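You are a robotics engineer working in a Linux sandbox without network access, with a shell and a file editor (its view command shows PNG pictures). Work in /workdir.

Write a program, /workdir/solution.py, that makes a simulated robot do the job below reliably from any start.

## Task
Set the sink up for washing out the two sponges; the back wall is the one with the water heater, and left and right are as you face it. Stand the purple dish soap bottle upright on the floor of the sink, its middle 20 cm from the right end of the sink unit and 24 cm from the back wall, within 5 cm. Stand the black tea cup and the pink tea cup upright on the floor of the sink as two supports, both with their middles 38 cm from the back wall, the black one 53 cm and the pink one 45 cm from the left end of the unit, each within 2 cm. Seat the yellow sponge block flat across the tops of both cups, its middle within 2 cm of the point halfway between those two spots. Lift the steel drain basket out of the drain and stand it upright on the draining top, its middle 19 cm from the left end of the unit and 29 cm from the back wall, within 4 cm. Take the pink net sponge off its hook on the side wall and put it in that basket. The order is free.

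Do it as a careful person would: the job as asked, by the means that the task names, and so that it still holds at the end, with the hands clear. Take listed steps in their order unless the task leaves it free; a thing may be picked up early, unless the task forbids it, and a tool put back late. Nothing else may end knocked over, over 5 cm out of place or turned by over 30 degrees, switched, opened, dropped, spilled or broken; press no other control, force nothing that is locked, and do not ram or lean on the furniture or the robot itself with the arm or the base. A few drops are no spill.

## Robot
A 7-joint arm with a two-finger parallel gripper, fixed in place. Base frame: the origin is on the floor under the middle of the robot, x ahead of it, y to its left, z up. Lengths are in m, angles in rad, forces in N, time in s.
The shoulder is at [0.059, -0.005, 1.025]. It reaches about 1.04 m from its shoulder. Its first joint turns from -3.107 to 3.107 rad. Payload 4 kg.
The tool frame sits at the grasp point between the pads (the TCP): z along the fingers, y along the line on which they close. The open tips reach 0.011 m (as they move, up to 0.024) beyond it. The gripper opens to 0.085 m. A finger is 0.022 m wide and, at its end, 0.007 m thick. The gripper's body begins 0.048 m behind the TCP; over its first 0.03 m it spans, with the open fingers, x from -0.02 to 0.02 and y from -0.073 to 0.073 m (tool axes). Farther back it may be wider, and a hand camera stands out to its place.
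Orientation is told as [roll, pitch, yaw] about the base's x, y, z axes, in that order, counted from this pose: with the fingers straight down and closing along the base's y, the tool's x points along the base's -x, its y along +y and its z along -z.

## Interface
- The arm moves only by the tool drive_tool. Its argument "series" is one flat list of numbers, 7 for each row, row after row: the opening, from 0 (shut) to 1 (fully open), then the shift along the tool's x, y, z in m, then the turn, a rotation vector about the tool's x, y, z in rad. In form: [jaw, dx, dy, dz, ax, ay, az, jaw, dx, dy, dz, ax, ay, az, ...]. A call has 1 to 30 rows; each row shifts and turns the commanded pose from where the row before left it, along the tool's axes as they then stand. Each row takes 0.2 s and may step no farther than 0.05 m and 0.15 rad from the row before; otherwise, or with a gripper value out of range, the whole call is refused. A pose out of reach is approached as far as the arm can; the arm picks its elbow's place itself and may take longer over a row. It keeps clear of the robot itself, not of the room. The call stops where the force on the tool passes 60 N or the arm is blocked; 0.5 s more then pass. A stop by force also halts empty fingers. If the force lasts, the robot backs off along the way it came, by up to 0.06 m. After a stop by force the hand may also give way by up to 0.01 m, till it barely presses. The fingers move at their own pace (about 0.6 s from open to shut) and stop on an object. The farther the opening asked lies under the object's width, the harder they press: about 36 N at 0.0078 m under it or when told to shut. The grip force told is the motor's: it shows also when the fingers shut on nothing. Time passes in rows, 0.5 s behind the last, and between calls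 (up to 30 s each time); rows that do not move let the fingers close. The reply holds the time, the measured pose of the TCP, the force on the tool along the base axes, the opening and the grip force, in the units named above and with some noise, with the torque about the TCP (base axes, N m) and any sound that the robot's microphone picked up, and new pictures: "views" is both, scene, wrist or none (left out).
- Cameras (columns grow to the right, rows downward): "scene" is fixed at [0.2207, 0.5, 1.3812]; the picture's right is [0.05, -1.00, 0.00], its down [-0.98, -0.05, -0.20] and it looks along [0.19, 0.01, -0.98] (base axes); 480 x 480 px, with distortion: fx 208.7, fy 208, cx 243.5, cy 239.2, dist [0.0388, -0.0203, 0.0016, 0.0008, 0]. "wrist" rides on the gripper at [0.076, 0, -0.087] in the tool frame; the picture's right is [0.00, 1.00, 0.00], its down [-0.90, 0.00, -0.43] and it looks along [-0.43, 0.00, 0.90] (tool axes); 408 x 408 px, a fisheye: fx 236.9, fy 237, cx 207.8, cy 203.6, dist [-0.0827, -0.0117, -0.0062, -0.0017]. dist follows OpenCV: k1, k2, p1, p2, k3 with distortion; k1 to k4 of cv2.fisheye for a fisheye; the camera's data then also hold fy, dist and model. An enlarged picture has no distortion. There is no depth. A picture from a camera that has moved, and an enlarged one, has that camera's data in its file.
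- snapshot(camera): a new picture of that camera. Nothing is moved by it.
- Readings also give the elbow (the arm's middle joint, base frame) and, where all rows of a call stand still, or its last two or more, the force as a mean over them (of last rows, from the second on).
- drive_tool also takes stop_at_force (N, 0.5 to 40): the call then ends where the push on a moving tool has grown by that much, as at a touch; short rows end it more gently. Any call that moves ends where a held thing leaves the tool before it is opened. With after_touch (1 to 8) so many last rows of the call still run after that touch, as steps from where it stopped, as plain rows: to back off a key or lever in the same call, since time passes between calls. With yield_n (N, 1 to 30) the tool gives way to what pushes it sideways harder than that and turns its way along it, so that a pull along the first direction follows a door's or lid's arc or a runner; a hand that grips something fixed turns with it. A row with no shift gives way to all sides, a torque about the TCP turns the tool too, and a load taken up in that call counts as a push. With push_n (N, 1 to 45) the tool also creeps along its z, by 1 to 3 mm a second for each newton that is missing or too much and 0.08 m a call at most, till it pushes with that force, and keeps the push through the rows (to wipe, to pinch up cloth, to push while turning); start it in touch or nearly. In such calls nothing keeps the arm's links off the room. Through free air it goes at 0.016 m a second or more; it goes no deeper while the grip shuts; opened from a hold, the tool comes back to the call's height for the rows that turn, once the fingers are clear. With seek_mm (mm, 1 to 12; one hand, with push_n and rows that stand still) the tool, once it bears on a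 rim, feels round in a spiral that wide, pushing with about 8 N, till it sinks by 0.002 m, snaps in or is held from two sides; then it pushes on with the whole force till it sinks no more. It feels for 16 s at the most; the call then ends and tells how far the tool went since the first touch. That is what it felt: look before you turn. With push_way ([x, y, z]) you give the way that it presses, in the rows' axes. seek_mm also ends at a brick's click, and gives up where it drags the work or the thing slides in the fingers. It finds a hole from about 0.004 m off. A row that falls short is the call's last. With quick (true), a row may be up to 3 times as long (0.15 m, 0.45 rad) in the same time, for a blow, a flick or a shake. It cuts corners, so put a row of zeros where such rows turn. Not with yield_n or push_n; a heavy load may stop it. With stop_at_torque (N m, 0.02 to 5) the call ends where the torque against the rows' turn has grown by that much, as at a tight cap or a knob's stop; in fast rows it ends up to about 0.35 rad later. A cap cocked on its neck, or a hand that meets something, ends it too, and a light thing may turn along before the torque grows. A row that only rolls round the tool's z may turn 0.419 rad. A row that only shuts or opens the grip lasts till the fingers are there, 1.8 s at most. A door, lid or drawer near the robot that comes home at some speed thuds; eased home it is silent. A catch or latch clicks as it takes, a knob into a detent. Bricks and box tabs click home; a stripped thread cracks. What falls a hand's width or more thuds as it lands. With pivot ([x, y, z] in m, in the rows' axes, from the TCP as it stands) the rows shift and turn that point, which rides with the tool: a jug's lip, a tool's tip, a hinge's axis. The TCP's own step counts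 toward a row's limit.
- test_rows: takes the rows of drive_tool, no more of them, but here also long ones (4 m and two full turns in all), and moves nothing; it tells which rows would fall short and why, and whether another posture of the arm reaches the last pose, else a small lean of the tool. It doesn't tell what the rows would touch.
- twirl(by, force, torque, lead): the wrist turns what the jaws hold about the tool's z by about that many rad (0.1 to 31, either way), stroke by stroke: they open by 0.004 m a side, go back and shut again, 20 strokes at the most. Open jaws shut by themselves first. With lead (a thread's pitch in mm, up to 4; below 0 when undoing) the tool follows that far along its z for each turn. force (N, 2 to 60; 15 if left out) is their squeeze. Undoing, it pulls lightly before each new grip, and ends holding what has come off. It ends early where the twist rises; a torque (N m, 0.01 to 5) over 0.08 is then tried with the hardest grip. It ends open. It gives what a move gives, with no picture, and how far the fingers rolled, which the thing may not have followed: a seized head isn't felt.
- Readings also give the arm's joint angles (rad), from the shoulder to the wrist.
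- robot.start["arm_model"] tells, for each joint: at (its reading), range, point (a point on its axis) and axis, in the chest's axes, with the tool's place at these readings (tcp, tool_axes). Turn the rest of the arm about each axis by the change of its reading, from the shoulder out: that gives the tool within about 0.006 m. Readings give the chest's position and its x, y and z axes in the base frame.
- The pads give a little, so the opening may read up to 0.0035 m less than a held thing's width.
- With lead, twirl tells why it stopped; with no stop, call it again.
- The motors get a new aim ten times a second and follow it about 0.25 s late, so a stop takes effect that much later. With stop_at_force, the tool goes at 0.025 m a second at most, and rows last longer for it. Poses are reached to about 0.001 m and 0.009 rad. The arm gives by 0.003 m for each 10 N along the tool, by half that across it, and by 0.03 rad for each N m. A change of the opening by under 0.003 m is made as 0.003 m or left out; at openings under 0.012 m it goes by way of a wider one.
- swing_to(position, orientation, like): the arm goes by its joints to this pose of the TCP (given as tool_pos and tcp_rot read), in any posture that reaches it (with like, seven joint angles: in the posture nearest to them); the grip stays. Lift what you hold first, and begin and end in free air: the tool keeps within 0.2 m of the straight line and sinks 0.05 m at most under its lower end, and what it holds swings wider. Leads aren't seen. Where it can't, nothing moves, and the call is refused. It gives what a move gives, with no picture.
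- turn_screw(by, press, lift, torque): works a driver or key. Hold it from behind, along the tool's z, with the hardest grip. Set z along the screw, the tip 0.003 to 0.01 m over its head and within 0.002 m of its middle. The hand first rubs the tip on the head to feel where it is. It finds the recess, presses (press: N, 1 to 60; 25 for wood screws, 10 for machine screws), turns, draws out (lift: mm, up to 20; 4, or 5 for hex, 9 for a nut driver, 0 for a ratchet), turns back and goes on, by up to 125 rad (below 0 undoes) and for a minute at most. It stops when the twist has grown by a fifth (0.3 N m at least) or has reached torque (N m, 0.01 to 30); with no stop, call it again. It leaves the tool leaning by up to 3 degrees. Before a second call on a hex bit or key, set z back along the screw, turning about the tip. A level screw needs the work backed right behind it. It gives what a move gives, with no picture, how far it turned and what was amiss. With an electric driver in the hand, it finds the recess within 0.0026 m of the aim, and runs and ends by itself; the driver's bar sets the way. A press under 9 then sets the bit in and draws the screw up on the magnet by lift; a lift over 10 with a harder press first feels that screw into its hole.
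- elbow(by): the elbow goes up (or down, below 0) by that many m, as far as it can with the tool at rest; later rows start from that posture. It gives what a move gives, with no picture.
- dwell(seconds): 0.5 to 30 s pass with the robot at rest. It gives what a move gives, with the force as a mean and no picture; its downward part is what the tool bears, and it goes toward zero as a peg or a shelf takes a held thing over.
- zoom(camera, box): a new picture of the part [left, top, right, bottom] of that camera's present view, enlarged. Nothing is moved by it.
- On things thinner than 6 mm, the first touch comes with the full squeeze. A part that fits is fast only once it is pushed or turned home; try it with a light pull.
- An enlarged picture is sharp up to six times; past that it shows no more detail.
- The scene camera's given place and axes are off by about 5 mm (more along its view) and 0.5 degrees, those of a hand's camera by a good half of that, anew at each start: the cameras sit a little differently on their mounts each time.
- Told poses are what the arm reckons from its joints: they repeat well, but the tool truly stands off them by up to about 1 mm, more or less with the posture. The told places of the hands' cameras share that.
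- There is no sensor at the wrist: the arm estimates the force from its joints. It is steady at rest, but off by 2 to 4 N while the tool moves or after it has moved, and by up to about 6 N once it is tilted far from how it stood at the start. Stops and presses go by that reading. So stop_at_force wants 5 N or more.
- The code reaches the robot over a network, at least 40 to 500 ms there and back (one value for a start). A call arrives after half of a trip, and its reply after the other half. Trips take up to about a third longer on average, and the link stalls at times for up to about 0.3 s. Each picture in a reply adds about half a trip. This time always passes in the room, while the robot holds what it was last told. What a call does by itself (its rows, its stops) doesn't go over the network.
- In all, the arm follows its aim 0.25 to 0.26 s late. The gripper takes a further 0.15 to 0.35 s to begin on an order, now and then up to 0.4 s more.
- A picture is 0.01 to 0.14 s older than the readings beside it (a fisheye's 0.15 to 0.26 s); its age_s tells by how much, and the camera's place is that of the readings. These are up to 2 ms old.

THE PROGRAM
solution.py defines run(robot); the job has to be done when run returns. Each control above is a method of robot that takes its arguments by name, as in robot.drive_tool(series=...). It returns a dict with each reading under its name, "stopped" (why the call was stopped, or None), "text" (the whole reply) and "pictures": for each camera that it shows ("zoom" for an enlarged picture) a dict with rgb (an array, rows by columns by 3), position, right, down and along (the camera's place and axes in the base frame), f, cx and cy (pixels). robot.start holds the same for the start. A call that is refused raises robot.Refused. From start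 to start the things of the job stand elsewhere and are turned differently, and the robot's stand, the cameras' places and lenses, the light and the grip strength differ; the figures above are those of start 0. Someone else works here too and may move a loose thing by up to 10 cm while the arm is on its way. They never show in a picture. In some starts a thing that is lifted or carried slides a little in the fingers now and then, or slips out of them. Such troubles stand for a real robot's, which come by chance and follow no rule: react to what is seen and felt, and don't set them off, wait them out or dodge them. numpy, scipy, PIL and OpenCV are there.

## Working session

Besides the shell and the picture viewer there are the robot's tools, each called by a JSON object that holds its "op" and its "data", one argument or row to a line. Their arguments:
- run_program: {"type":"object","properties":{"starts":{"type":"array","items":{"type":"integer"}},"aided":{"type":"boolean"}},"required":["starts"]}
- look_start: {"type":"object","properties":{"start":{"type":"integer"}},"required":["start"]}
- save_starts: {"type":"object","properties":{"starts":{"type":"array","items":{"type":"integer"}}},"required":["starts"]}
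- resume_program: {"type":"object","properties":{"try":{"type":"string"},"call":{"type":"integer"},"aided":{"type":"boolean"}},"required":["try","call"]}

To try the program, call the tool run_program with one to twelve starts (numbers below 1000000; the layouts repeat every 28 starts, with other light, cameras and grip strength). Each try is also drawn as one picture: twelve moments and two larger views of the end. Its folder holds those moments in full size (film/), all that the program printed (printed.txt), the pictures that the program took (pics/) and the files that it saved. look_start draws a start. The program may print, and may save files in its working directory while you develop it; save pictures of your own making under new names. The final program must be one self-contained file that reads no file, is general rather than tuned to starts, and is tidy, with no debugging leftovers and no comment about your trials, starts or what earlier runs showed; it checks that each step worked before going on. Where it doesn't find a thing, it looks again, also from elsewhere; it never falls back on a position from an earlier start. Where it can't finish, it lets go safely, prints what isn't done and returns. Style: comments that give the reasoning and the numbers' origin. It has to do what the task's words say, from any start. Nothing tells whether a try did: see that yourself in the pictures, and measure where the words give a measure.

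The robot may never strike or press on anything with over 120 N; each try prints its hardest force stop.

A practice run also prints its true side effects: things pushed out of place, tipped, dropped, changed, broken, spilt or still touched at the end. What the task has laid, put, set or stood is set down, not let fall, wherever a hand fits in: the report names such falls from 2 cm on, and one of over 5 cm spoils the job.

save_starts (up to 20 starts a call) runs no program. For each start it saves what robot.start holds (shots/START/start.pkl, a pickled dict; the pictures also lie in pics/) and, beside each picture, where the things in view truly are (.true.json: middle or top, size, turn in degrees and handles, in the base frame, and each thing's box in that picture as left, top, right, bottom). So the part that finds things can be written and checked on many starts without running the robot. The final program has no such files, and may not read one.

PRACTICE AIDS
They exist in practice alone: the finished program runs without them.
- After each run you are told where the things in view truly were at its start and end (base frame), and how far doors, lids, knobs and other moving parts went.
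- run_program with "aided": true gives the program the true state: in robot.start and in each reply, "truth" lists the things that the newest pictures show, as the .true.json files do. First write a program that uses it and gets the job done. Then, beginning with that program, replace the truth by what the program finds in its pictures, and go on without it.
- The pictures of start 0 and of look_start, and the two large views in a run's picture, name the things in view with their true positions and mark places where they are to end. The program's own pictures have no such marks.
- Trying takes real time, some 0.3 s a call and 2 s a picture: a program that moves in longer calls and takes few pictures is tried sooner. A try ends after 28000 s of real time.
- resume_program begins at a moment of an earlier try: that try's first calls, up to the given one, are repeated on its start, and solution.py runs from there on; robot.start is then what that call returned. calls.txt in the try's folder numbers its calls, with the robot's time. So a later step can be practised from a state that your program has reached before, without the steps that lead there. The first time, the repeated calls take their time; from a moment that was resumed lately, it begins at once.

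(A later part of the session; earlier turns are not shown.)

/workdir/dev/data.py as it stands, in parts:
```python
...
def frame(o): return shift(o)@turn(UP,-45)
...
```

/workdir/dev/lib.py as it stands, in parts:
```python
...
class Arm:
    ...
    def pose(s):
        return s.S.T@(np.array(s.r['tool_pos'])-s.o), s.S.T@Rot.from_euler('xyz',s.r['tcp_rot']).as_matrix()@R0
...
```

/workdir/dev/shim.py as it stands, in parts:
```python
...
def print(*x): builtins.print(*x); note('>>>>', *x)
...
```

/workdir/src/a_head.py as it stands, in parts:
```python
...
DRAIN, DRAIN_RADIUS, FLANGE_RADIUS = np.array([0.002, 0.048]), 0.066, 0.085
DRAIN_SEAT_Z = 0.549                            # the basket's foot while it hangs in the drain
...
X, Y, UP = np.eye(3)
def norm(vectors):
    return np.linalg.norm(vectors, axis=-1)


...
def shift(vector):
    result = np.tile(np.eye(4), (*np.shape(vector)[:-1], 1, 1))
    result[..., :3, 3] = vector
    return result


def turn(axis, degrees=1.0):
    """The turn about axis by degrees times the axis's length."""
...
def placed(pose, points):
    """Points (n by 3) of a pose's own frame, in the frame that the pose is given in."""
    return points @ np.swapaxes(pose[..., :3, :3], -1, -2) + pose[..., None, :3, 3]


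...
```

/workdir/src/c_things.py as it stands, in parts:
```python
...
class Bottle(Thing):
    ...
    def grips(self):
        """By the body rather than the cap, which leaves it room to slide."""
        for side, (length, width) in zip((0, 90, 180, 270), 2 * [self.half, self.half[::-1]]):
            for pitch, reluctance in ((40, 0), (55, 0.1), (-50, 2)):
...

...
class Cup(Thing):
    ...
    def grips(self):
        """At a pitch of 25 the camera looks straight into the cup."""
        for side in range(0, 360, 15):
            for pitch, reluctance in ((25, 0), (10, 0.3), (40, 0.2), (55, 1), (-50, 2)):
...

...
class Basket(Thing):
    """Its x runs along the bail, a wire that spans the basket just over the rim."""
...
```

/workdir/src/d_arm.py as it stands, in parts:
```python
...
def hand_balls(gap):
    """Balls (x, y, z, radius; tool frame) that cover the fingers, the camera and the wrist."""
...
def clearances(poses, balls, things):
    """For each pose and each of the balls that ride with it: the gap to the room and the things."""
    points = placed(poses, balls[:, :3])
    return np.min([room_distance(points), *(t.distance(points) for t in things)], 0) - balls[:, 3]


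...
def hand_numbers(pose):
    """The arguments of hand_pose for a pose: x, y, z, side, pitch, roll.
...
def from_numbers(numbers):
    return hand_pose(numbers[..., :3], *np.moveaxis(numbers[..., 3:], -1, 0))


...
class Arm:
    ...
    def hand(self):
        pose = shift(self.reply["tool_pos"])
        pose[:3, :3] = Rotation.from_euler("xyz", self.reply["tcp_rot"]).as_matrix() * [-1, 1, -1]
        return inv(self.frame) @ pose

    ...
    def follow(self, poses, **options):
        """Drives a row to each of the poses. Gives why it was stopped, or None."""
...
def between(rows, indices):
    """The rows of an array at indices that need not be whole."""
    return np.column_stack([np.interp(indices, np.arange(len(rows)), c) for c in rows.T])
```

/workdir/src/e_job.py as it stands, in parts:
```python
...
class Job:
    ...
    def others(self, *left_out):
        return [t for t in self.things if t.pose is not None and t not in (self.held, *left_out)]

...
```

```bash
cd /workdir && cat src/c_things.py src/d_arm.py
```

```text
# ------------------------------------------------------------------------------------------------
# The loose things
# ------------------------------------------------------------------------------------------------
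PALM = 0.030    # a thing that reaches farther behind the TCP meets the links, and the tips curl in


def rings(sections):
    """Points round a shape given as rounded rectangles: (z, half in x, half in y, corner radius)."""
    arc = heading(np.arange(16) * 22.5 + 11.25)
    return np.vstack([arc * c + np.sign(arc) * [a - c, b - c, 0] + z * UP for z, a, b, c in sections])


def tilt_of(pose):
    return np.degrees(np.arccos(np.clip(pose[..., 2, 2], -1, 1)))


class Thing:
    """A loose thing. Its own frame has the origin in the middle of its foot and z along its axis."""

    sections = ()
    opening, squeeze = 0.085, 0.0   # the fingers' gap to go round it, and the gap asked for to hold it
    soft = False
    supports = ()                   # the things that it is to end on or in

    def __init__(self, name):
        self.name, self.pose = name, None
        self.points = rings(self.sections)
        self.height, *self.half, self.corner = np.max(self.sections, 0)

    @property
    def middle(self):
        return self.pose[:3, 3] + self.pose[:3, 2] * self.height / 2

    def distance(self, points):
        local = (points - self.middle) @ self.pose[:3, :3]
        return past_corner(outside(local, self.half, self.corner),
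                           np.abs(local[..., 2]) - self.height / 2)

    def stands_at(self, spot, within):
        return norm(self.pose[:3, 3] - spot) < within and tilt_of(self.pose) < 10


def deep_grip(top, half_length, side, pitch, short):
    """The hand, stopping short of a thing's axis, as far down as the near edge of its top allows."""
    a = np.radians(abs(pitch))
    depth = (PALM + short - half_length * np.sin(a)) / np.cos(a)
    return backed(hand_pose(UP * (top - depth), side, pitch), short)


class Bottle(Thing):
    sections = [(0, 0.020, 0.011, 0.004), (0.008, 0.029, 0.019, 0.011), (0.147, 0.029, 0.019, 0.011),
                (0.155, 0.020, 0.011, 0.004), (0.189, 0.006, 0.006, 0.006)]

    def grips(self):
        """By the body rather than the cap, which leaves it room to slide."""
        for side, (length, width) in zip((0, 90, 180, 270), 2 * [self.half, self.half[::-1]]):
            for pitch, reluctance in ((40, 0), (55, 0.1), (-50, 2)):
                yield deep_grip(0.155, length, side, pitch, 0.012), 2 * width, reluctance

    def goals(self):
        return shift(BOTTLE_SPOT) @ turn(UP, np.arange(0, 360, 15))

    def done(self):
        return self.stands_at(BOTTLE_SPOT, 0.035)


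class Cup(Thing):
    sections = [(0, 0.024, 0.024, 0.024), (0.02, 0.029, 0.029, 0.029), (0.078, 0.0325, 0.0325, 0.0325)]

    def __init__(self, name, spot):
        super().__init__(name)
        self.spot = spot

    def grips(self):
        """At a pitch of 25 the camera looks straight into the cup."""
        for side in range(0, 360, 15):
            for pitch, reluctance in ((25, 0), (10, 0.3), (40, 0.2), (55, 1), (-50, 2)):
                yield deep_grip(self.height, self.corner, side, pitch, 0.004), 0.063, reluctance

    def goals(self):
        return shift(self.spot) @ turn(UP, np.arange(0, 360, 15))

    def done(self):
        return self.stands_at(self.spot, 0.009)


class Basket(Thing):
    """Its x runs along the bail, a wire that spans the basket just over the rim."""

    sections = [(0, 0.048, 0.048, 0.048), (0.07, 0.06, 0.06, 0.06), (0.076, 0.046, 0.002, 0.002)]
    opening = 0.03

    def grips(self):
        """The hand rolls about the wire to keep off the heater's outlet above the drain."""
        for side in (0, 180):
            for roll in (-28, -17, 0, 17, 28):
                yield backed(hand_pose(UP * self.height, side, 0.0, roll), 0.006), 0.0036, 0

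    def goals(self):
        """With the bail so, the hand that brings the net sponge has room over the bowl."""
        return shift(BASKET_SPOT) @ turn(UP, np.array([60, 75, 240, 255]))

    def done(self):
        return self.stands_at(BASKET_SPOT, 0.03)


class Net(Thing):
    """The net sponge, a pillow. Its x is its thickness and its z points to the ring."""

    sections = [(0, 0.008, 0.022, 0.008), (0.008, 0.014, 0.029, 0.012), (0.03, 0.020, 0.034, 0.016),
                (0.085, 0.020, 0.034, 0.016), (0.104, 0.014, 0.029, 0.012), (0.12, 0.004, 0.005, 0.004)]
    squeeze, soft = 0.038, True

    def __init__(self, name, basket):
        super().__init__(name)
        self.supports = [basket]

    def grips(self):
        """Above what will be inside the basket, and pitched so that the camera misses the hook."""
        for side in (0, 180):
            yield backed(hand_pose(UP * 0.092, side, 60.0), 0.004), 0.04, 0

    def goals(self):
        """Upright in either half of the basket, beside the bail."""
        halves = turn(UP, np.array([90, 270]))[:, None] @ shift([0.027, 0, 0.003])
        return (self.supports[0].pose @ halves @ turn(UP, np.array([0, 180]))).reshape(-1, 4, 4)

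    def done(self):
        offset = self.middle - self.supports[0].pose[:3, 3]
        return norm(offset[:2]) < 0.045 and 0 < offset[2] < 0.078


class Block(Thing):
    sections = [(0, 0.049, 0.030, 0.004), (0.03, 0.049, 0.030, 0.004)]
    squeeze, soft = 0.044, True

    def __init__(self, name, cups):
        super().__init__(name)
        self.supports = cups
        self.spot = (BLACK_SPOT + PINK_SPOT) / 2 + UP * cups[0].height

    def grips(self):
        """Across its width, with the tips just clear of what it lies on."""
        for side in (0, 180):
            for pitch, reluctance in ((0, 0), (20, 0.1), (-20, 0.3), (40, 0.5)):
                yield hand_pose(UP * 0.025, side, pitch), 0.044, reluctance

    def goals(self):
        return shift(self.spot) @ turn(UP, np.array([0, 180]))

    def done(self):
        return self.stands_at(self.spot, 0.012)


# ------------------------------------------------------------------------------------------------
# The room, the hand, and ways of the one through the other
# ------------------------------------------------------------------------------------------------
FITTINGS = [            # fixed things as rods: one end, the other end, radius
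    ((-0.027, 0.079, 0.91), (-0.033, 0.090, 0.99), 0.027),      # the heater's outlet and its lever
    ((-0.033, 0.090, 0.99), (-0.124, 0.121, 1.00), 0.022),      # its hose
    ((-0.124, 0.121, 1.00), (-0.240, 0.180, 0.97), 0.022),
    ((0.040, 0.220, 0.93), (0.135, 0.140, 0.91), 0.018),        # the cold tap's spout
]
LID = np.array([-0.564, 0.182]), 0.069, 0.826       # the drain's lid on the top: middle, radius, top
FULL_GAP = 0.085
UPPER_ARM, FOREARM, HAND_LENGTH = 0.42, 0.314, 0.31     # between the joints of the arm's model
MARGIN = 0.04           # kept on the way: a held thing may slide down by some 3 cm unnoticed


def room_distance(points):
    """The signed distance of points from the unit, the walls and all that is fixed to them."""
    x, y, z = np.moveaxis(points, -1, 0)
    # The bowl's wall draws in by 1.5 cm at half depth, and a chamfer stands for its fillet.
    wall, floor = inside_bowl(points) - 0.015 * np.clip((TOP_Z - z) / 0.08, 0, 1), z - FLOOR_Z
    distances = [
        past_corner(wall, z - TOP_Z), past_corner((wall + floor - 0.03) / np.sqrt(2), z - TOP_Z),
        past_corner(DRAIN_RADIUS - norm(points[..., :2] - DRAIN), floor),
        past_corner(norm(points[..., :2] - LID[0]) - LID[1], z - LID[2]),
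        x - (LEFT_END - 0.008), RIGHT_END + 0.002 - x, 0.255 - y,       # walls and back ledge
        past_corner(0.19 - y, 0.85 - z),                                # taps, cocks and pipes
        past_corner(past_corner(0.145 - y, 1.0 - z), np.abs(x + 0.25) - 0.15),      # heater
        past_corner(past_corner(0.03 - y, 1.3 - z), x + 0.41)]                      # cloths
    for a, b, radius in FITTINGS:
        offset, along = points - a, np.subtract(b, a)
        share = np.clip(offset @ along / (along @ along), 0, 1)
        distances.append(norm(offset - share[..., None] * along) - radius)
    return np.min(distances, 0)


def hand_balls(gap):
    """Balls (x, y, z, radius; tool frame) that cover the fingers, the camera and the wrist."""
    y, tip = gap / 2, 0.024 - 0.013 * (gap / FULL_GAP) ** 2     # the tips advance as they close
    side = [(-0.006, y + 0.004, tip - 0.005, 0.005), (0.006, y + 0.004, tip - 0.005, 0.005),
            (0, y + 0.006, tip - 0.022, 0.010), (0, y + 0.012, tip - 0.043, 0.014),
            (0, 0.035 + 0.44 * y, -0.063, 0.020), (0, 0.043, -0.09, 0.021),
            (0, 0.018, -0.07, 0.022), (0.056, 0.026, -0.158, 0.026)]
    middle = [(0.076, 0, -0.092, 0.023), (0.05, 0, -0.112, 0.02), (0.06, 0, -0.158, 0.026),
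              (0, 0, -0.115, 0.042), (-0.045, 0, -0.125, 0.02)]
    wrist = [(0, 0, z, 0.047) for z in (-0.16, -0.21, -0.26, -0.31)]
    return np.array(side + [(a, -b, c, r) for a, b, c, r in side] + middle + wrist)


def clearances(poses, balls, things):
    """For each pose and each of the balls that ride with it: the gap to the room and the things."""
    points = placed(poses, balls[:, :3])
    return np.min([room_distance(points), *(t.distance(points) for t in things)], 0) - balls[:, 3]


def hand_pose(position, side=0.0, pitch=0.0, roll=0.0):
    """The hand with its camera on that side (a bearing); with no pitch or roll it points down.

    Pitch leans the wrist back from the camera's side, so that the camera comes to lie on top.
    """
    lean = np.multiply.outer(roll, X) - np.multiply.outer(pitch, Y)
    return shift(position) @ turn(UP, side) @ turn(lean) @ np.diag([1.0, -1, -1, 1])


def backed(pose, distance):
    """The hand's pose drawn back along its fingers."""
    return pose @ shift(np.multiply.outer(distance, -UP))


def hand_numbers(pose):
    """The arguments of hand_pose for a pose: x, y, z, side, pitch, roll.

    The side is counted from -90 to 270, so that no way leads the camera past the robot's own
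    bearing, where the last joint ends.
    """
    up = pose[..., 2, :3] * [1, -1, -1]
    angle = np.degrees(np.arccos(np.clip(up[..., 2], -1, 1)))
    pitch, roll = (up[..., i] * angle / (norm(up[..., :2]) + 1e-12) for i in (0, 1))
    side = bearing((pose @ inv(hand_pose(np.zeros(3), 0.0, pitch, roll)))[..., :3, 0])
    return np.concatenate([pose[..., :3, 3], np.stack([wrapped(side - 90) + 90, pitch, roll], -1)], -1)


def from_numbers(numbers):
    return hand_pose(numbers[..., :3], *np.moveaxis(numbers[..., 3:], -1, 0))


HOME = hand_pose([-0.15, -0.17, 1.08], 180.0)   # free air in front of the unit's middle


class Arm:
    """The robot, driven in the unit's frame."""

    def __init__(self, robot):
        self.robot, self.reply = robot, robot.start
        self.frame = np.eye(4)                      # the unit's pose in the base frame
        self.opening = min(self.gap, FULL_GAP)      # what the fingers were last asked for

    @property
    def gap(self):
        return self.reply["finger_gap"]

    @property
    def hand(self):
        pose = shift(self.reply["tool_pos"])
        pose[:3, :3] = Rotation.from_euler("xyz", self.reply["tcp_rot"]).as_matrix() * [-1, 1, -1]
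        return inv(self.frame) @ pose

    def look(self):
        """A picture of the hand camera, taken once the hand is at rest."""
        return View(self.robot.snapshot(camera="wrist")["pictures"]["wrist"], self.frame, self.gap)

    def awkwardness(self, poses):
        """0 for poses that the arm takes with ease, elbow up; about 1 where it no longer can."""
        model = self.robot.start["arm_model"]
        shoulder = placed(inv(self.frame), np.add([model["point"][1]], self.reply["chest position"]))
        fingers = poses[..., :3, 2]
        reach = poses[..., :3, 3] - HAND_LENGTH * fingers - shoulder[0]
        span, level, out = norm(reach), norm(reach[..., :2]), bearing(reach)
        corner = (span ** 2 + FOREARM ** 2 - UPPER_ARM ** 2) / (2 * span * FOREARM)
        slope = np.arctan2(reach[..., 2], level) - np.arccos(np.clip(corner, -1, 1))
        ahead, aside = ((fingers * heading(out + a)).sum(-1) for a in (0, 90))
        along = ahead * np.cos(slope) + fingers[..., 2] * np.sin(slope)
        under = ahead * np.sin(slope) - fingers[..., 2] * np.cos(slope)
        excesses = [(span - 0.68) / 0.045, (0.30 - span) / 0.05,    # elbow straight, or folded
                    (0.18 - level) / 0.12,                          # wrist over the shoulder
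                    (0.35 - under - np.abs(aside)) / 0.4,           # wrist straight or bent up
                    (-0.2 - along) / 0.2,                           # wrist folded
                    (np.abs(hand_numbers(poses)[..., 3] - out) - 130) / 35]     # last joint's ends
        return (np.maximum(excesses, 0) ** 2).sum(0)

    def follow(self, poses, **options):
        """Drives a row to each of the poses. Gives why it was stopped, or None."""
        for first in range(0, len(poses), 30):
            chain = np.concatenate([[self.hand], poses[first:first + 30]])
            steps = inv(chain[:-1]) @ chain[1:]
            rows = np.column_stack([np.full(len(steps), self.opening / FULL_GAP), steps[:, :3, 3],
                                    np.radians(turn_of(steps))])
            self.reply = self.robot.drive_tool(series=rows.ravel().tolist(), **options)
            if self.reply["stopped"]:
                break
        return self.reply["stopped"]

    def line(self, target, step=0.01, **options):
        """Moves straight to the pose at an even pace, step m in a row."""
        start = self.hand
        way, spin = target[:3, 3] - start[:3, 3], turn_of(inv(start) @ target)
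        count = int(max(norm(way) / step, norm(spin) / 3)) + 1
        shares = np.arange(1, count + 1) / count
        return self.follow(shift(np.outer(shares, way)) @ start @ turn(spin, shares), **options)

    def set_fingers(self, opening):
        """Five rows cover the gripper's delay and its whole stroke."""
        self.opening = opening
        self.follow(np.array([self.hand] * 5))

    def swing_home(self):
        """Goes to HOME by the joints, into the plain posture: elbow up, forearm not twisted."""
        pose = self.frame @ HOME
        out = np.radians(bearing(pose[:3, 3]))
        like = [out, 0.2, 0.0, 1.55, 0.0, 1.4, np.radians(wrapped(bearing(pose[:3, 0]))) - out]
        angles = Rotation.from_matrix(pose[:3, :3] * [-1, 1, -1]).as_euler("xyz")
        self.reply = self.robot.swing_to(position=pose[:3, 3].tolist(), orientation=angles.tolist(),
                                         like=[float(a) for a in like])

    def twisted(self):
        """Whether the elbow or the forearm has wandered far from the plain posture."""
        joints = self.reply["joint angles"]
        return abs(joints[2]) > 0.45 or abs(joints[4]) > 2.3

    def plan(self, target, balls, things):
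        """A short way to the pose that keeps MARGIN where it can, as a list of hand_numbers.

        The way is a chain of points that pull on each other like a rubber band, while all that
        is too near pushes them off. So a held thing skims low over whatever is in its way.
        """
        scale = np.array([1, 1, 1, 0.002, 0.004, 0.004])    # m that a degree counts for
        start, end, home = hand_numbers(np.array([self.hand, target, HOME])) * scale
        length = norm(end - start) + 0.05
        count = int(np.clip(length / 0.025, 6, 32))

        def pressure(points):
            poses = from_numbers(points / scale)
            near = np.maximum(MARGIN - clearances(poses, balls, things), 0)
            return (1000 * (near ** 2).sum(-1) + 10 * self.awkwardness(poses)) * length / count

        def energy(inner):
            inner = inner.reshape(-1, 6)
            links = np.diff([start, *inner, end], axis=0)
            pressures = pressure(inner + 1e-5 * np.eye(7, 6, -1)[:, None])
            slope = (pressures[1:] - pressures[0]).T / 1e-5
            slope -= 2 * np.diff(links, axis=0) * count / length
            return (links ** 2).sum() * count / length + pressures[0].sum(), slope.ravel()

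        shares = np.arange(1, count)[:, None] / count
        straight, bulge = start + shares * (end - start), 4 * shares * (1 - shares)
        ends = clearances(np.array([self.hand, target]), balls, things).min()
        ways = []
        for detour in (0.1 * np.eye(6)[2], home - (start + end) / 2, np.zeros(6)):
            found = optimize.minimize(energy, (straight + bulge * detour).ravel(), jac=True,
                                      method="L-BFGS-B", options={"maxiter": 60, "ftol": 1e-4})
            way = np.array([start, *found.x.reshape(-1, 6), end]) / scale
            dense = from_numbers(between(way, np.linspace(0, count, 4 * count)))
            if clearances(dense, balls, things).min() > min(0.015, ends - 0.003):
                ways.append((found.fun, way))
                if found.fun < 2 * length:
                    break
        if not ways:
            raise Trouble("found no free way")
        return min(ways, key=lambda w: w[0])[1]

    def travel(self, target, balls, things, pace=1.0):
        """Goes to the pose round all that is in the way. Gives why it was stopped, or None."""
        way = self.plan(target, balls, things)
        links = np.diff(way, axis=0)
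        # 2.8 cm or 5 degrees in a mean row: the fastest row is then still within the limits.
        rows = np.r_[0, np.cumsum(np.maximum(norm(links[:, :3]) / 0.028, norm(links[:, 3:]) / 5))]
        total = rows[-1] / pace + 3
        calls = int(total / 30) + 1
        for call in range(calls):
            shares = np.linspace(0, 1, int(total / calls) + 2)[1:]
            eased = (call + shares ** 2 * (3 - 2 * shares)) / calls * rows[-1]
            poses = from_numbers(between(way, np.interp(eased, rows, np.arange(len(way)))))
            stopped = self.follow(poses)
            if stopped:
                return stopped
            if norm(self.hand[:3, 3] - poses[-1, :3, 3]) > 0.008:
                return "the arm fell short"
        return None


def between(rows, indices):
    """The rows of an array at indices that need not be whole."""
    return np.column_stack([np.interp(indices, np.arange(len(rows)), c) for c in rows.T])
```

```bash
cd /workdir && cat src/e_job.py dev/shim.py dev/data.py dev/build.py dev/mont.py
```

```text
# ------------------------------------------------------------------------------------------------
# The job
# ------------------------------------------------------------------------------------------------
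STAND_OFF = 0.09        # from here the camera has the whole thing in view and the tips are clear
SURVEY = [hand_pose([-0.33, -0.12, 1.07], 140.0, 30.0),     # the draining top
          hand_pose([-0.05, -0.21, 1.04], 90.0, 27.0),      # the bowl
          hand_pose([0.16, -0.10, 1.22], 5.0, 60.0)]        # the right wall


class Job:
    def __init__(self, robot):
        self.arm = Arm(robot)
        cups = [Cup("pink cup", PINK_SPOT), Cup("black cup", BLACK_SPOT)]
        basket = Basket("drain basket")
        # The tall bottle goes first; the cups then clear the top for the basket.
        self.things = [Bottle("soap bottle"), *cups, basket, Net("net sponge", basket),
                       Block("yellow sponge", cups)]
        self.held, self.in_hand = None, None    # the thing in the hand, and its pose in the tool frame

    def run(self):
        self.find_unit()
        self.survey()
        for thing in self.things:
            try:
                self.move(thing, thing.goals())
            except Trouble as trouble:
                print(f"{thing.name}: {trouble}")
                return
        self.survey()
        self.go(HOME)

    def find_unit(self):
        (x, y, yaw), score = find_sink([View(self.arm.reply["pictures"]["wrist"], np.eye(4), self.arm.gap)])
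        self.arm.frame = shift([x, y, 0]) @ turn(UP, yaw)
        self.arm.swing_home()

    def survey(self):
        views = []
        for pose in SURVEY:
            self.go(pose)
            views.append(self.arm.look())
        for thing in self.things:
            self.locate(thing, views)

    # ---- Moving -------------------------------------------------------------------------------
    def others(self, *left_out):
        return [t for t in self.things if t.pose is not None and t not in (self.held, *left_out)]

    def balls(self):
        """The hand with what it holds."""
        balls = hand_balls(self.arm.gap)
        if self.held:
            points = placed(self.in_hand, self.held.points[::2])
            balls = np.vstack([balls, np.column_stack([points, np.zeros(len(points))])])
        return balls

    def go(self, pose):
        """Takes the empty hand to a pose, by way of HOME if the arm's posture is in the way."""
        if not self.arm.twisted() and not self.arm.travel(pose, self.balls(), self.others()):
            return
        self.arm.travel(HOME, self.balls(), self.others())
        self.arm.swing_home()
        stopped = self.arm.travel(pose, self.balls(), self.others())
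        if stopped:
            raise Trouble(stopped)

    def hardship(self, poses, gaps, things):
        """How hard it is for the hand to work at these poses and to come and go along its fingers."""
        balls = np.vstack([hand_balls(gap) for gap in gaps])
        line = backed(poses[..., None, :, :], np.linspace(0, STAND_OFF, 4))
        room = clearances(line, balls, things)
        # The fingers have to go near the ground; the rest of the hand should keep well off.
        wanted = np.where(balls[:, 3] < 0.012, 0.012, 0.03)
        tight = (np.maximum(1 - room / wanted, 0) ** 2).max((-1, -2))
        awkward = self.arm.awkwardness(line).max(-1)
        return np.where((tight > 1) | (awkward > 1.5), np.inf, 3 * tight + 3 * awkward)

    def choose_grip(self, thing, goals):
        """The grip that suits best both where the thing is and where it is to go."""
        grips, widths, costs = (np.array(column) for column in zip(*thing.grips()))
        gaps = thing.opening, widths.min()
        picks, places = thing.pose @ grips, goals[:, None] @ grips
        twist = np.abs(hand_numbers(places)[..., 3] - hand_numbers(picks)[..., 3]) / 300
        costs = costs + self.hardship(picks, gaps, self.others(thing)) + np.min(
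            twist + self.hardship(places, gaps, self.others(thing, *thing.supports)), 0)
        if not np.isfinite(costs.min()):
            raise Trouble("no room for the hand")
        return grips[costs.argmin()], widths[costs.argmin()]

    def choose_goal(self, goals):
        """The hand's pose for the best of the held thing's goals."""
        places = goals @ inv(self.in_hand)
        costs = np.abs(hand_numbers(places)[:, 3] - hand_numbers(self.arm.hand)[3]) / 300
        costs += self.hardship(places, (self.held.opening, self.arm.gap), self.others(*self.held.supports))
        if not np.isfinite(costs.min()):
            raise Trouble("no room for the hand at the goal")
        return places[costs.argmin()]

    def above(self, pose):
        """The lowest pose straight over this one from which the held thing is free to travel."""
        poses = shift(np.outer(np.arange(0.04, 0.16, 0.01), UP)) @ pose
        room = clearances(poses, self.balls(), self.others()).min(-1)
        return poses[np.argmax(room >= min(0.025, room.max() - 0.003))]

    # ---- Handling -----------------------------------------------------------------------------
    def move(self, thing, goals):
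        self.pick(thing, goals)
        self.lift()
        self.carry(goals)
        self.let_go()
        if not self.locate(thing, [self.arm.look()]):
            raise Trouble("not seen after it was set down")

    def pick(self, thing, goals):
        for _ in range(4):
            grip, width = self.choose_grip(thing, goals)
            self.arm.opening = thing.opening
            self.go(backed(thing.pose @ grip, STAND_OFF))
            if self.close_in(thing, grip):
                break
        else:
            raise Trouble("could not get the fingers round it")
        self.arm.set_fingers(thing.squeeze)
        self.held, self.in_hand = thing, inv(self.arm.hand) @ thing.pose
        self.in_hand[1, 3] = inv(grip)[1, 3]        # the fingers have centred it
        if abs(self.arm.gap - width) > min(0.008, 0.6 * width) or not self.holding():
            raise Trouble("the fingers did not close on it")
        self.check_hold()

    def close_in(self, thing, grip):
        """Brings the fingers round the thing in stages, with a look at each: it may be moved at
        any time. Backs off and gives False if it is no longer where the hand is going."""
        start = self.arm.hand
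        for distance, slack in ((STAND_OFF / 2, 0.02), (0, 0.008), (0, 0.006)):
            expected = thing.pose @ grip
            if not self.locate(thing, [self.arm.look()]):
                break
            change = inv(expected) @ thing.pose @ grip
            if norm(change[:3, 3]) > slack or norm(turn_of(change)) > 1000 * slack:
                break
            target = backed(thing.pose @ grip, distance)
            if norm(target[:3, 3] - self.arm.hand[:3, 3]) > 0.003:
                if self.arm.line(target, step=0.005, stop_at_force=10):
                    break
        else:
            return True
        self.arm.line(start)
        return False

    def holding(self):
        """The motor's force shows also when the fingers have shut on nothing, so the gap counts too."""
        return self.arm.reply["grasp_force"] > 1 and self.arm.gap > 0.0015

    def lift(self):
        start = self.arm.hand
        if isinstance(self.held, Net) and self.held.middle[2] > 1:
            for out, up in ((0, 0.006), (0.008, 0.008), (0.018, 0.014), (0.05, 0.014)):
                self.arm.line(shift([-out, 0, up]) @ start, step=0.003)
        else:
            self.arm.line(self.above(start))
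        self.check_hold()

    def carry(self, goals):
        for _ in range(4):
            target = self.choose_goal(goals)
            stopped = self.arm.travel(self.above(target), self.balls(), self.others(), pace=0.8)
            before = self.in_hand
            self.check_hold()
            change = inv(before) @ self.in_hand
            if not stopped and norm(change[:2, 3]) < 0.008 and norm(turn_of(change)) < 6:
                break
        else:
            raise Trouble("could not bring it to its goal")
        self.set_down(self.choose_goal(goals))

    def set_down(self, target):
        """Lowers the held thing till the ground takes it. A sponge gives too little force for that."""
        self.arm.line(shift(UP * (self.arm.hand[2, 3] - target[2, 3])) @ target)
        depth = 0.002 if self.held.soft else 0.012
        stopped = self.arm.line(shift(-depth * UP) @ target, step=0.0025, stop_at_force=7)
        if not stopped and not self.held.soft:
            raise Trouble("felt no ground under it")

    def let_go(self):
        thing, self.held = self.held, None
        thing.pose = self.arm.hand @ self.in_hand
        self.arm.set_fingers(thing.opening)
        self.arm.line(backed(self.arm.hand, STAND_OFF), step=0.015)


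def run(robot):
    Job(robot).run()


# ==== development shim ====
import builtins, pickle, traceback, time as _time
np.set_printoptions(precision=4, suppress=True, linewidth=220)
_out = open('out.txt', 'w')
def note(*x): builtins.print(*x, file=_out, flush=True)
def print(*x): builtins.print(*x); note('>>>>', *x)
_G = dict(log=[], truth={}, tag='start', true_frame=None, job=None)
_NAMES = {'soap bottle': 'dish soap bottle', 'pink cup': 'tea cup', 'black cup': 'tea cup', 'drain basket': 'drain basket', 'net sponge': 'net sponge', 'yellow sponge': 'kitchen sponge'}
def true_poses(name, truth, F):
    out = []
    for t in truth or []:
        if t['name'] != _NAMES[name]: continue
        c = placed(inv(F), np.array([t['centre']]))[0]; yaw0 = bearing(F[:3, 0])
        if 'corners' in t:
            k = np.array(t['corners']); e = k[1] - k[0] if norm(k[1] - k[0]) > norm(k[2] - k[1]) else k[2] - k[1]
            P = shift(c - UP * .015) @ turn(UP, bearing(e) - yaw0)
        else:
            yaw = 0 if 'cup' in name else t['yaw'] - yaw0
            z = t['foot_top_z'][0] + (.004 if 'net' in name else 0)
            P = shift([c[0], c[1], z]) @ turn(UP, yaw)
        out.append((P, t))
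    return out
class _Robot:
    def __init__(s, r): s.r = r; s.start = r.start; s.Refused = r.Refused; s.n = 0
    def __getattr__(s, k):
        def call(**kw):
            r = getattr(s.r, k)(**kw); s.n += 1; job = _G['job']; a = job.arm
            if k in ('snapshot', 'zoom'):
                p = dict(list(r['pictures'].values())[0])
                _G['log'].append(dict(picture=p, gap=a.gap, frame=a.frame, true_frame=_G['true_frame'], hand=a.hand, truth=r.get('truth'), tag=_G['tag'], call=s.n,
                    held=job.held.name if job.held else None, in_hand=job.in_hand, poses={t.name: t.pose for t in job.things}))
                _G['truth'] = r.get('truth'); note('  #%d look %d' % (s.n, len(_G['log']) - 1), _G['tag'])
                if job.held and r.get('truth'):
                    for P, t in true_poses(job.held.name, r['truth'], a.frame):
                        if norm(P[:3, 3] - a.hand[:3, 3]) < .2: note('      held truth: centre-tcp', placed(inv(a.frame), np.array([t['centre']]))[0] - a.hand[:3, 3], 'tilt', t.get('tilt'), 'yaw', t.get('yaw'), t.get('foot_top_z'))
            elif 'tool_pos' in r:
                old = a.reply; a.reply = r
                note('  #%d %s t=%.0f' % (s.n, k, r['time_s']), hand_numbers(a.hand).round(3), 'gap', r['finger_gap'], r['grasp_force'], 'F', np.round(r['wrist_force'], 1), 'q', np.round(r['joint angles'], 1), (r['stopped'] or '')[:70], *[l for l in r['text'].split('\n') if 'sound' in l or 'heard' in l])
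                E = placed(inv(a.frame), np.array([r['elbow']]))[0]; W = backed(a.hand, .31)[:3, 3]
                c = (room_distance(E + np.linspace(0, 1, 8)[:, None] * (W - E)) - .05).min()
                if c < .06 and a.frame[0, 3]: note('      ARM NEAR %.3f' % c, 'elbow', E.round(2), 'wrist', W.round(2))
                a.reply = old
            return r
        return call
def _wrap(cls, name):
    f = getattr(cls, name)
    def g(self, *a, **k):
        who = next((x.name for x in a if isinstance(x, Thing)), self.held.name if getattr(self, 'held', None) else '')
        old = _G['tag']; _G['tag'] = name + ':' + who; note(name, who)
        try: return f(self, *a, **k)
        finally: _G['tag'] = old
    setattr(cls, name, g)
for _n in ('survey', 'move', 'pick', 'close_in', 'lift', 'carry', 'set_down', 'let_go', 'search', 'recover'):
    if hasattr(Job, _n): _wrap(Job, _n)
if MODE == 'truth':
    def _locate(self, thing, views):
        c = [P for e in _G['log'][-len(views):] for P, t in true_poses(thing.name, e['truth'], self.arm.frame)]
        if not c: note('   not seen', thing.name); return False
        if thing.pose is None: P = (max if 'pink' in thing.name else min)(c, key=lambda P: P[0, 3])
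        else:
            P = min(c, key=lambda P: norm(P[:3, 3] - thing.pose[:3, 3]))
            if P[:3, 0] @ thing.pose[:3, 0] < 0: P = P @ turn(UP, 180)
        thing.pose = P; note('   at', thing.name, P[:3, 3], bearing(P[:3, 0]).round()); return True
    Job.locate = _locate
    def _hold(self):
        self.arm.look()
        if not self.holding():
            self.arm.robot.dwell(seconds=1); self.arm.look(); raise Trouble('slipped out')
    Job.check_hold = _hold
    _fu = Job.find_unit
    def _find_unit(self):
        _fu(self); self.arm.frame = _G['true_frame']
    Job.find_unit = _find_unit
def run(robot):
    r = _Robot(robot); job = _G['job'] = Job(r)
    b = [t for t in robot.start.get('truth') or [] if t['name'] == 'sink bowl']
    if b: _G['true_frame'] = shift([*b[0]['top'][:2], 0]) @ turn(UP, -45)
    t0 = _time.process_time()
    try:
        if 'before_run' in globals(): before_run(job)
        else: job.run()
    except Exception:
        print(traceback.format_exc()[-900:])
    finally:
        note('cpu', _time.process_time() - t0); pickle.dump(_G['log'], open('log.pkl', 'wb'))
import pickle,json,glob,numpy as np,time
from PIL import Image
np.set_printoptions(precision=4,suppress=True,linewidth=200)
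for _f in sorted(glob.glob('/workdir/src/[a-z]_*.py')): exec(compile(open(_f).read(),_f,'exec'))
S45=turn(UP,-45)[:3,:3]
def frame(o): return shift(o)@turn(UP,-45)
def start(s):
    st=pickle.load(open(f'/workdir/shots/{s}/start.pkl','rb'))
    T=[]
    for c in('scene','wrist'):
        for t in json.load(open(f'/workdir/shots/{s}/pics/000_{c}.true.json'))['things']:
            if not any(t['name']==u['name'] and t.get('centre')==u.get('centre') for u in T): T.append(t)
    o=[t for t in T if t['name']=='sink bowl'][0]['top']
    return st,T,np.array([o[0],o[1],0.])
def sheet(ims,c=4,name='/workdir/dev/m.png',n=None):
    n=n or ims[0].shape[1]; h=int(n*ims[0].shape[0]/ims[0].shape[1])
    M=Image.new('RGB',(c*n,((len(ims)+c-1)//c)*h))
    for i,im in enumerate(ims): M.paste(Image.fromarray(np.uint8(im)).convert('RGB').resize((n,h),Image.LANCZOS),(i%c*n,i//c*h))
    M.save(name)
def local(t,o):
    c=S45.T@(np.array(t['centre'])-o); return c
def logs(pattern):
    for f in sorted(glob.glob(pattern)):
        yield f.split('/')[-2],pickle.load(open(f,'rb'))
_src=open('/workdir/dev/shim.py').read(); exec(_src[_src.index('_NAMES ='):_src.index('class _Robot')])
def entry_view(e): return View(e['picture'],e['true_frame'],e['gap'])
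def make_things():
    cups=[Cup("pink cup",PINK_SPOT),Cup("black cup",BLACK_SPOT)] if 'PinkCup' not in globals() else [PinkCup("pink cup"),BlackCup("black cup")]
    basket=Basket("drain basket")
    return [Bottle("soap bottle"),*cups,basket,Net("net sponge",basket),Block("yellow sponge",cups)]
def truths(L):
    """per entry: name -> (pose, raw) in the true frame; cups told apart by continuity"""
    out=[]; cup={}
    for e in L:
        F=e['true_frame']; d={}
        for n in _NAMES:
            c=true_poses(n,e['truth'],F)
            if 'cup' not in n and c: d[n]=c[0]
        c=true_poses('pink cup',e['truth'],F); hand=inv(F)@e['frame']@e['hand']
        if not cup and len(c)==2:
            c.sort(key=lambda x:x[0][0,3]); cup={'black cup':c[0][0][:3,3],'pink cup':c[1][0][:3,3]}
        if e['held'] and 'cup' in e['held']: cup[e['held']]=hand[:3,3]-.06*UP
        if cup and c:
            opts=[p for p in ((['pink cup','black cup'],['black cup','pink cup']))]
            best=min(opts,key=lambda o:sum(norm(cup[n]-x[0][:3,3])**2 for n,x in zip(o,c)))
            for n,x in zip(best,c): d[n]=x; cup[n]=x[0][:3,3]
        out.append(d)
    return out
import sys,glob
s=''.join(open(f).read() for f in sorted(glob.glob('/workdir/src/[a-z]_*.py')))
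if len(sys.argv)>1:
    s+='\nMODE=%r\n'%sys.argv[1]+open('/workdir/dev/shim.py').read()
    for f in sys.argv[2:]: s+='\n'+open(f).read()
compile(s,'solution.py','exec')
open('/workdir/solution.py','w').write(s); print(s.count('\n'),'lines')
import sys,pickle,numpy as np
from PIL import Image,ImageDraw
L=list(enumerate(pickle.load(open('/workdir/runs/'+sys.argv[1]+'/log.pkl','rb'))))
if len(sys.argv)>2: L=[(i,p) for i,p in L if str(i) in sys.argv[2:] or any(a in p['tag'] for a in sys.argv[2:] if not a.isdigit())]
c=2 if len(L)<=2 else 4 if len(L)<=12 else 6 if len(L)<=24 else 8
n=min(600,1800//c)
M=Image.new('RGB',(c*n,((len(L)+c-1)//c)*n))
for k,(i,p) in enumerate(L):
    im=Image.fromarray(p['picture']['rgb']).resize((n,n),Image.LANCZOS);ImageDraw.Draw(im).text((3,3),'%d %s'%(i,p['tag']),fill='lime');M.paste(im,(k%c*n,k//c*n))
M.save('/workdir/dev/m.png')
```

```bash
cd /workdir && ls runs runs/010_start6 && python dev/mont.py 010_start6
```

```text
runs:
002_start1
004_start0
005_start0
006_start0
007_start1
007_start2
007_start3
007_start4
007_start5
007_start6
007_start7
007_start8
008_start6
009_start6
010_start6
010_start9
011_start10
011_start11
011_start12
011_start13
011_start14
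011_start15
011_start16
011_start17
011_start18
011_start19
012_start17

runs/010_start6:
calls.txt
film
film.png
log.pkl
out.txt
pics
printed.txt
solution.py
```

View /workdir/dev/m.png

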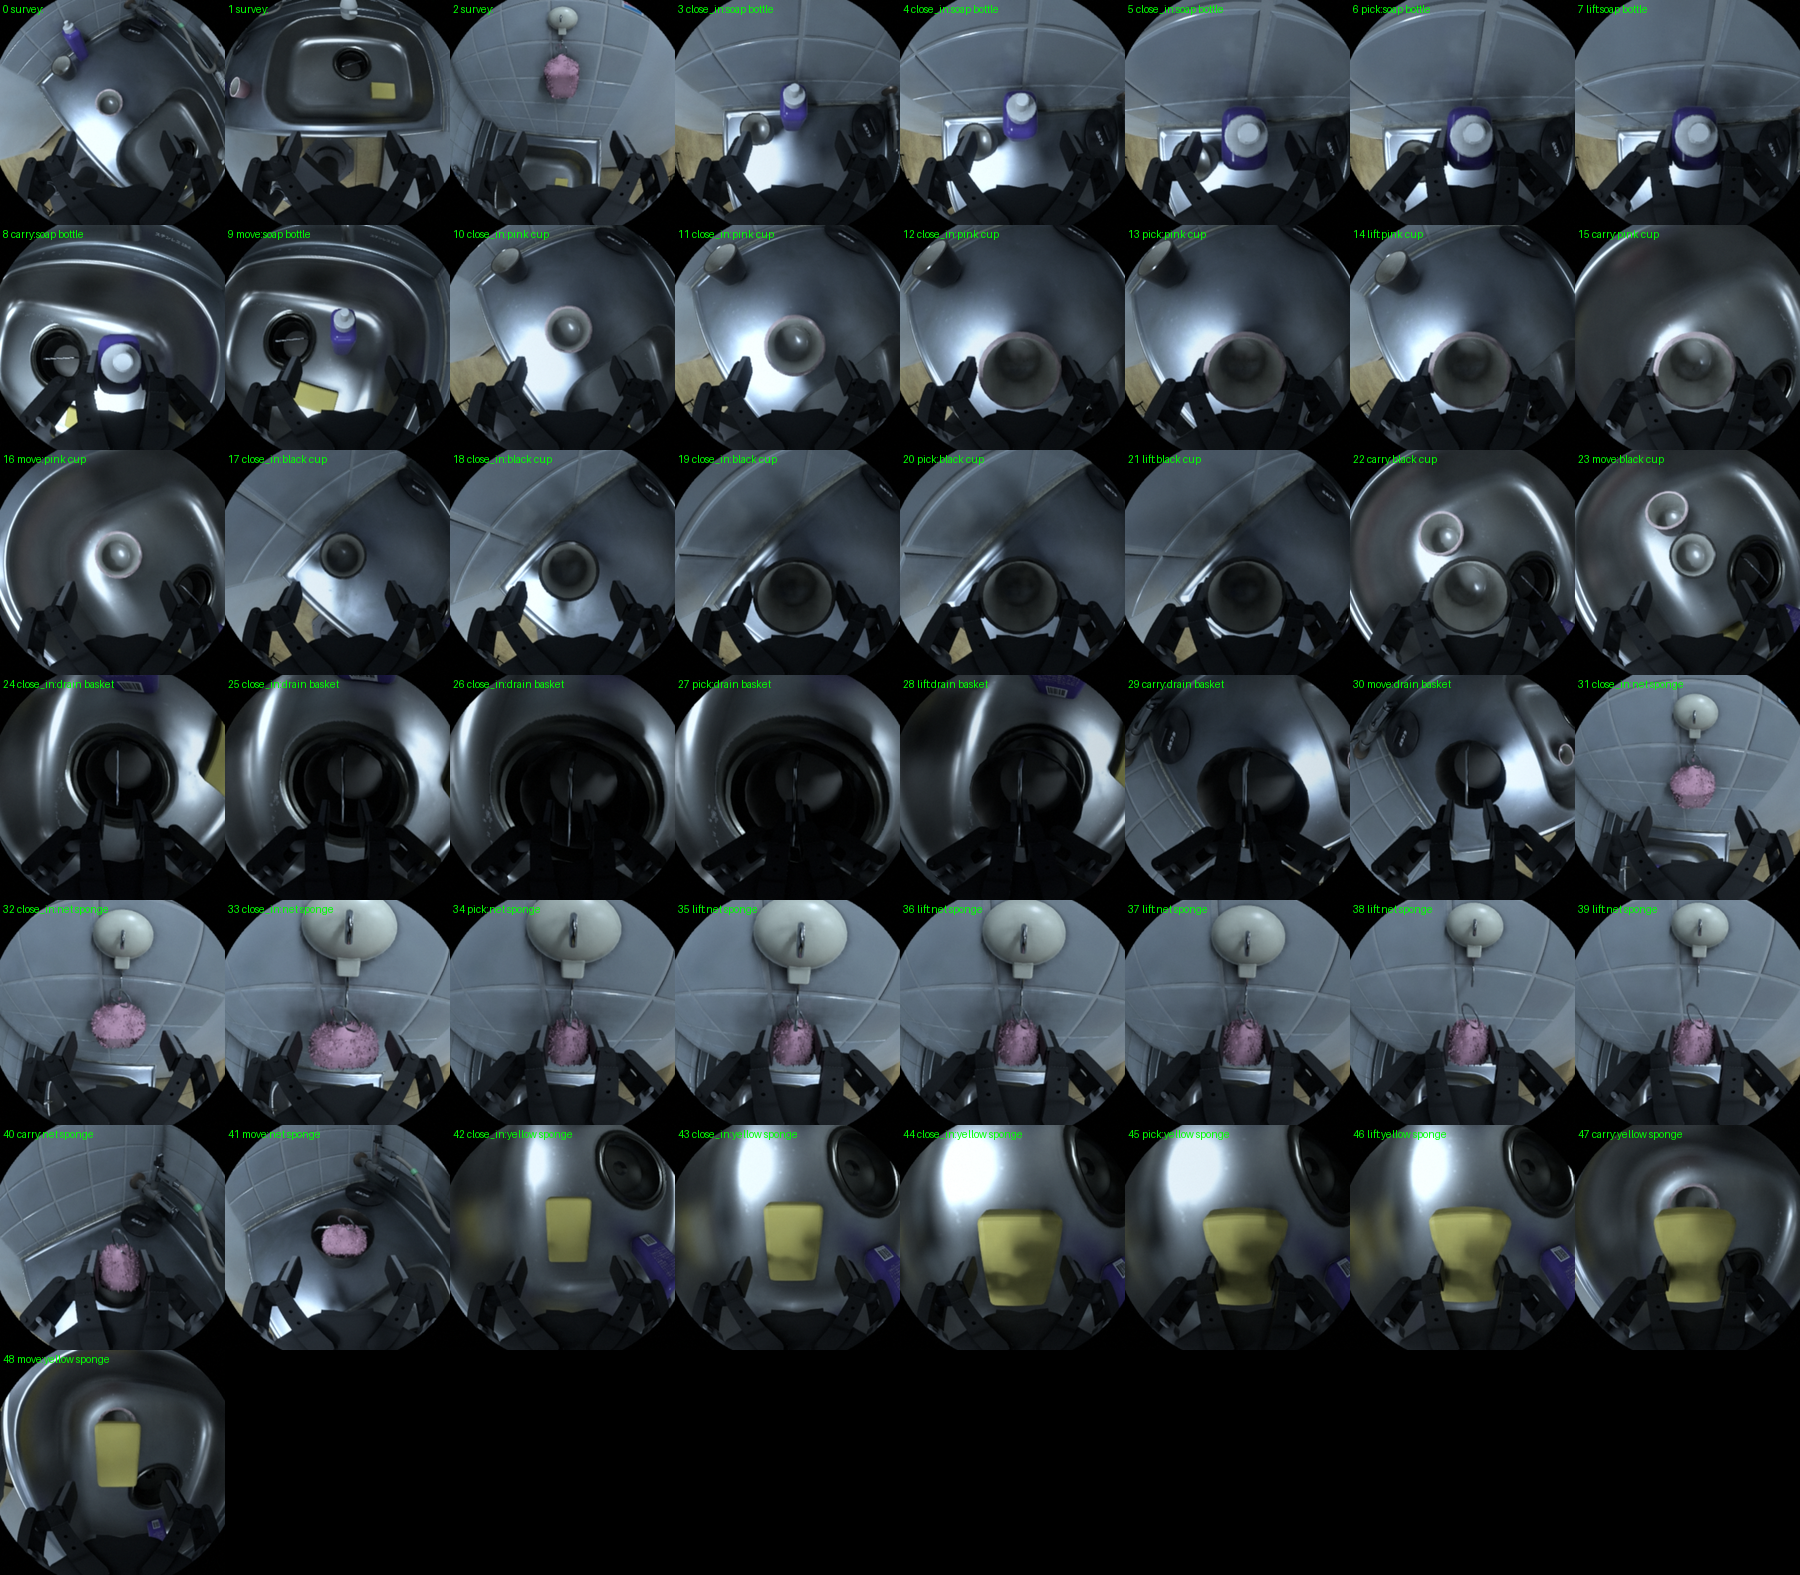

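```bash
cd /workdir && python - <<'E'
import re
p='src/d_arm.py'; s=open(p).read()
s=s.replace('''    def twisted(self):
        """Whether the elbow or the forearm has wandered far from the plain posture."""
        joints = self.reply["joint angles"]
        return abs(joints[2]) > 0.45 or abs(joints[4]) > 2.3
''','''    def raise_elbow(self):
        """Over many rows the elbow sinks to one side, where it would come near a wall."""
        if abs(self.reply["joint angles"][2]) > 0.45:
            self.reply = self.robot.elbow(by=0.3)

    def twisted(self):
        """Whether the forearm has rolled far from the plain posture."""
        return abs(self.reply["joint angles"][4]) > 2.3
''')
s=s.replace('''            poses = from_numbers(between(way, np.interp(eased, rows, np.arange(len(way)))))
            stopped = self.follow(poses)
            if stopped:
                return stopped
            if norm(self.hand[:3, 3] - poses[-1, :3, 3]) > 0.008:
                return "the arm fell short"
        return None
''','''            poses = from_numbers(between(way, np.interp(eased, rows, np.arange(len(way)))))
            stopped = self.follow(poses)
            if stopped:
                return stopped
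            if norm(self.hand[:3, 3] - poses[-1, :3, 3]) > 0.008:
                return "the arm fell short"
            self.raise_elbow()
        return None
''')
open(p,'w').write(s)
p='src/e_job.py'; s=open(p).read()
s=s.replace('''    def balls(self):
        """The hand with what it holds."""
        balls = hand_balls(self.arm.gap)
        if self.held:
            points = placed(self.in_hand, self.held.points[::2])
            balls = np.vstack([balls, np.column_stack([points, np.zeros(len(points))])])
        return balls
''','''    def load(self):
        """The held thing as balls of no size, in the tool frame."""
        points = placed(self.in_hand, self.held.points[::2]) if self.held else np.zeros((0, 3))
        return np.column_stack([points, np.zeros(len(points))])

    def balls(self):
        """The hand with what it holds."""
        return np.vstack([hand_balls(self.arm.gap), self.load()])
''')
s=s.replace('''        room = clearances(poses, self.balls(), self.others()).min(-1)
        return poses[np.argmax(room >= min(0.025, room.max() - 0.003))]''','''        room = clearances(poses, self.load(), self.others()).min(-1)
        return poses[np.argmax(room >= min(0.025, room.max() - 0.003))]''')
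open(p,'w').write(s)
E
cat > dev/t_lift.py <<'E'
exec(open('/workdir/dev/data.py').read())
B=Basket('b'); B.pose=shift([*DRAIN,DRAIN_SEAT_Z])@turn(UP,20)
for g,w,r in B.grips():
    P=B.pose@g
    poses=shift(np.outer(np.arange(0,.16,.02),UP))@P
    pts=placed(inv(g),B.points[::2]); load=np.column_stack([pts,0*pts[:,0]])
    print(hand_numbers(P).round(2)[3:],'hand',clearances(poses,hand_balls(.004),[]).min(-1).round(3),'load',clearances(poses,load,[]).min(-1).round(3))
E
python dev/t_lift.py; grep -n "basket" -A4 runs/011_start10/out.txt | tail -40
```

```text
[ 20.   0. -28.] hand [-0.044 -0.044 -0.044 -0.044 -0.044 -0.044 -0.044 -0.044] load [-0.02  -0.005  0.009  0.018  0.018  0.02   0.034  0.052]
[ 20.   0. -17.] hand [-0.022 -0.031 -0.033 -0.039 -0.045 -0.047 -0.054 -0.056] load [-0.02  -0.005  0.009  0.018  0.018  0.02   0.034  0.052]
[20.  0. -0.] hand [-0.027 -0.032 -0.029 -0.031 -0.03  -0.027 -0.032 -0.029] load [-0.02  -0.005  0.009  0.018  0.018  0.02   0.034  0.052]
[20.  0. 17.] hand [0.022 0.038 0.036 0.031 0.026 0.019 0.015 0.003] load [-0.02  -0.005  0.009  0.018  0.018  0.02   0.034  0.052]
[20.  0. 28.] hand [0.009 0.029 0.044 0.059 0.058 0.046 0.03  0.015] load [-0.02  -0.005  0.009  0.018  0.018  0.02   0.034  0.052]
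[200.   0. -28.] hand [0.009 0.029 0.044 0.059 0.058 0.046 0.03  0.015] load [-0.02  -0.005  0.009  0.018  0.018  0.02   0.034  0.052]
[200.   0. -17.] hand [0.022 0.038 0.036 0.031 0.026 0.019 0.015 0.003] load [-0.02  -0.005  0.009  0.018  0.018  0.02   0.034  0.052]
[200.   0.  -0.] hand [-0.027 -0.032 -0.029 -0.031 -0.03  -0.027 -0.032 -0.029] load [-0.02  -0.005  0.009  0.018  0.018  0.02   0.034  0.052]
[200.   0.  17.] hand [-0.022 -0.031 -0.033 -0.039 -0.045 -0.047 -0.054 -0.056] load [-0.02  -0.005  0.009  0.018  0.018  0.02   0.034  0.052]
[200.   0.  28.] hand [-0.044 -0.044 -0.044 -0.044 -0.044 -0.044 -0.044 -0.044] load [-0.02  -0.005  0.009  0.018  0.018  0.02   0.034  0.052]
12:   at drain basket [0.0021 0.0474 0.549 ] 20.0
13-   at net sponge [ 0.326  -0.0757  1.094 ] 5.0
14-   at yellow sponge [ 0.1237 -0.0799  0.64  ] 180.0
15-move soap bottle
16-pick soap bottle
--
123:move drain basket
124:pick drain basket
125-  #66 drive_tool t=150 [ 0.011  0.02   0.716 20.386 -0.    16.73 ] gap 0.03 0.1 F [-0.8  0.   0.9] q [ 0.7  0.9  0.4  1.8 -1.2  0.5  0.2] 
126:close_in drain basket
127:  #67 look 24 close_in:drain basket
128:   at drain basket [0.0021 0.0474 0.549 ] 20.0
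129-  #68 drive_tool t=153 [ 0.008  0.034  0.674 19.853 -0.116 17.074] gap 0.03 0.0 F [ 0.3 -1.4 -0.5] q [ 0.7  1.   0.3  1.8 -1.3  0.4  0.2] 
130:  #69 look 25 close_in:drain basket
131:   at drain basket [0.0021 0.0474 0.549 ] 20.0
132-  #70 drive_tool t=156 [ 0.003  0.046  0.63  19.911 -0.116 17.017] gap 0.03 0.0 F [-1.5 -0.3  0.3] q [ 0.7  1.1  0.3  1.7 -1.4  0.4  0.3] 
133-      ARM NEAR 0.057 elbow [-0.06 -0.13  1.22] wrist [ 0.03 -0.04  0.93]
134:  #71 look 26 close_in:drain basket
135:   at drain basket [0.0021 0.0474 0.549 ] 20.0
136-  #72 drive_tool t=158 [ 0.003  0.046  0.631 19.911 -0.116 17.074] gap 0.0036 24.6 F [-1.1  0.3  1. ] q [ 0.7  1.1  0.3  1.7 -1.4  0.4  0.3] 
137-      ARM NEAR 0.058 elbow [-0.06 -0.13  1.22] wrist [ 0.03 -0.04  0.93]
138:  #73 look 27 pick:drain basket
139-      held truth: centre-tcp [-0.0007  0.0017 -0.0426] tilt 0 yaw -25.0 [0.549, 0.626]
140:lift drain basket
141-  #74 drive_tool t=161 [ 0.003  0.046  0.691 19.911 -0.116 17.017] gap 0.0036 24.8 F [ 0.   0.5 -1.9] q [ 0.7  1.   0.4  1.8 -1.2  0.5  0.1] 
142:  #75 look 28 lift:drain basket
143-      held truth: centre-tcp [-0.0012  0.0016 -0.0428] tilt 0 yaw -25.0 [0.61, 0.686]
144:carry drain basket
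145:>>>> drain basket: found no free way
146-cpu 8.941363122
```

```bash
cd /workdir && sed -i 's/for roll in (-28, -17, 0, 17, 28):/for roll in (-21, 0, 21):/' src/c_things.py && python dev/build.py truth
```

```text
1016 lines
```

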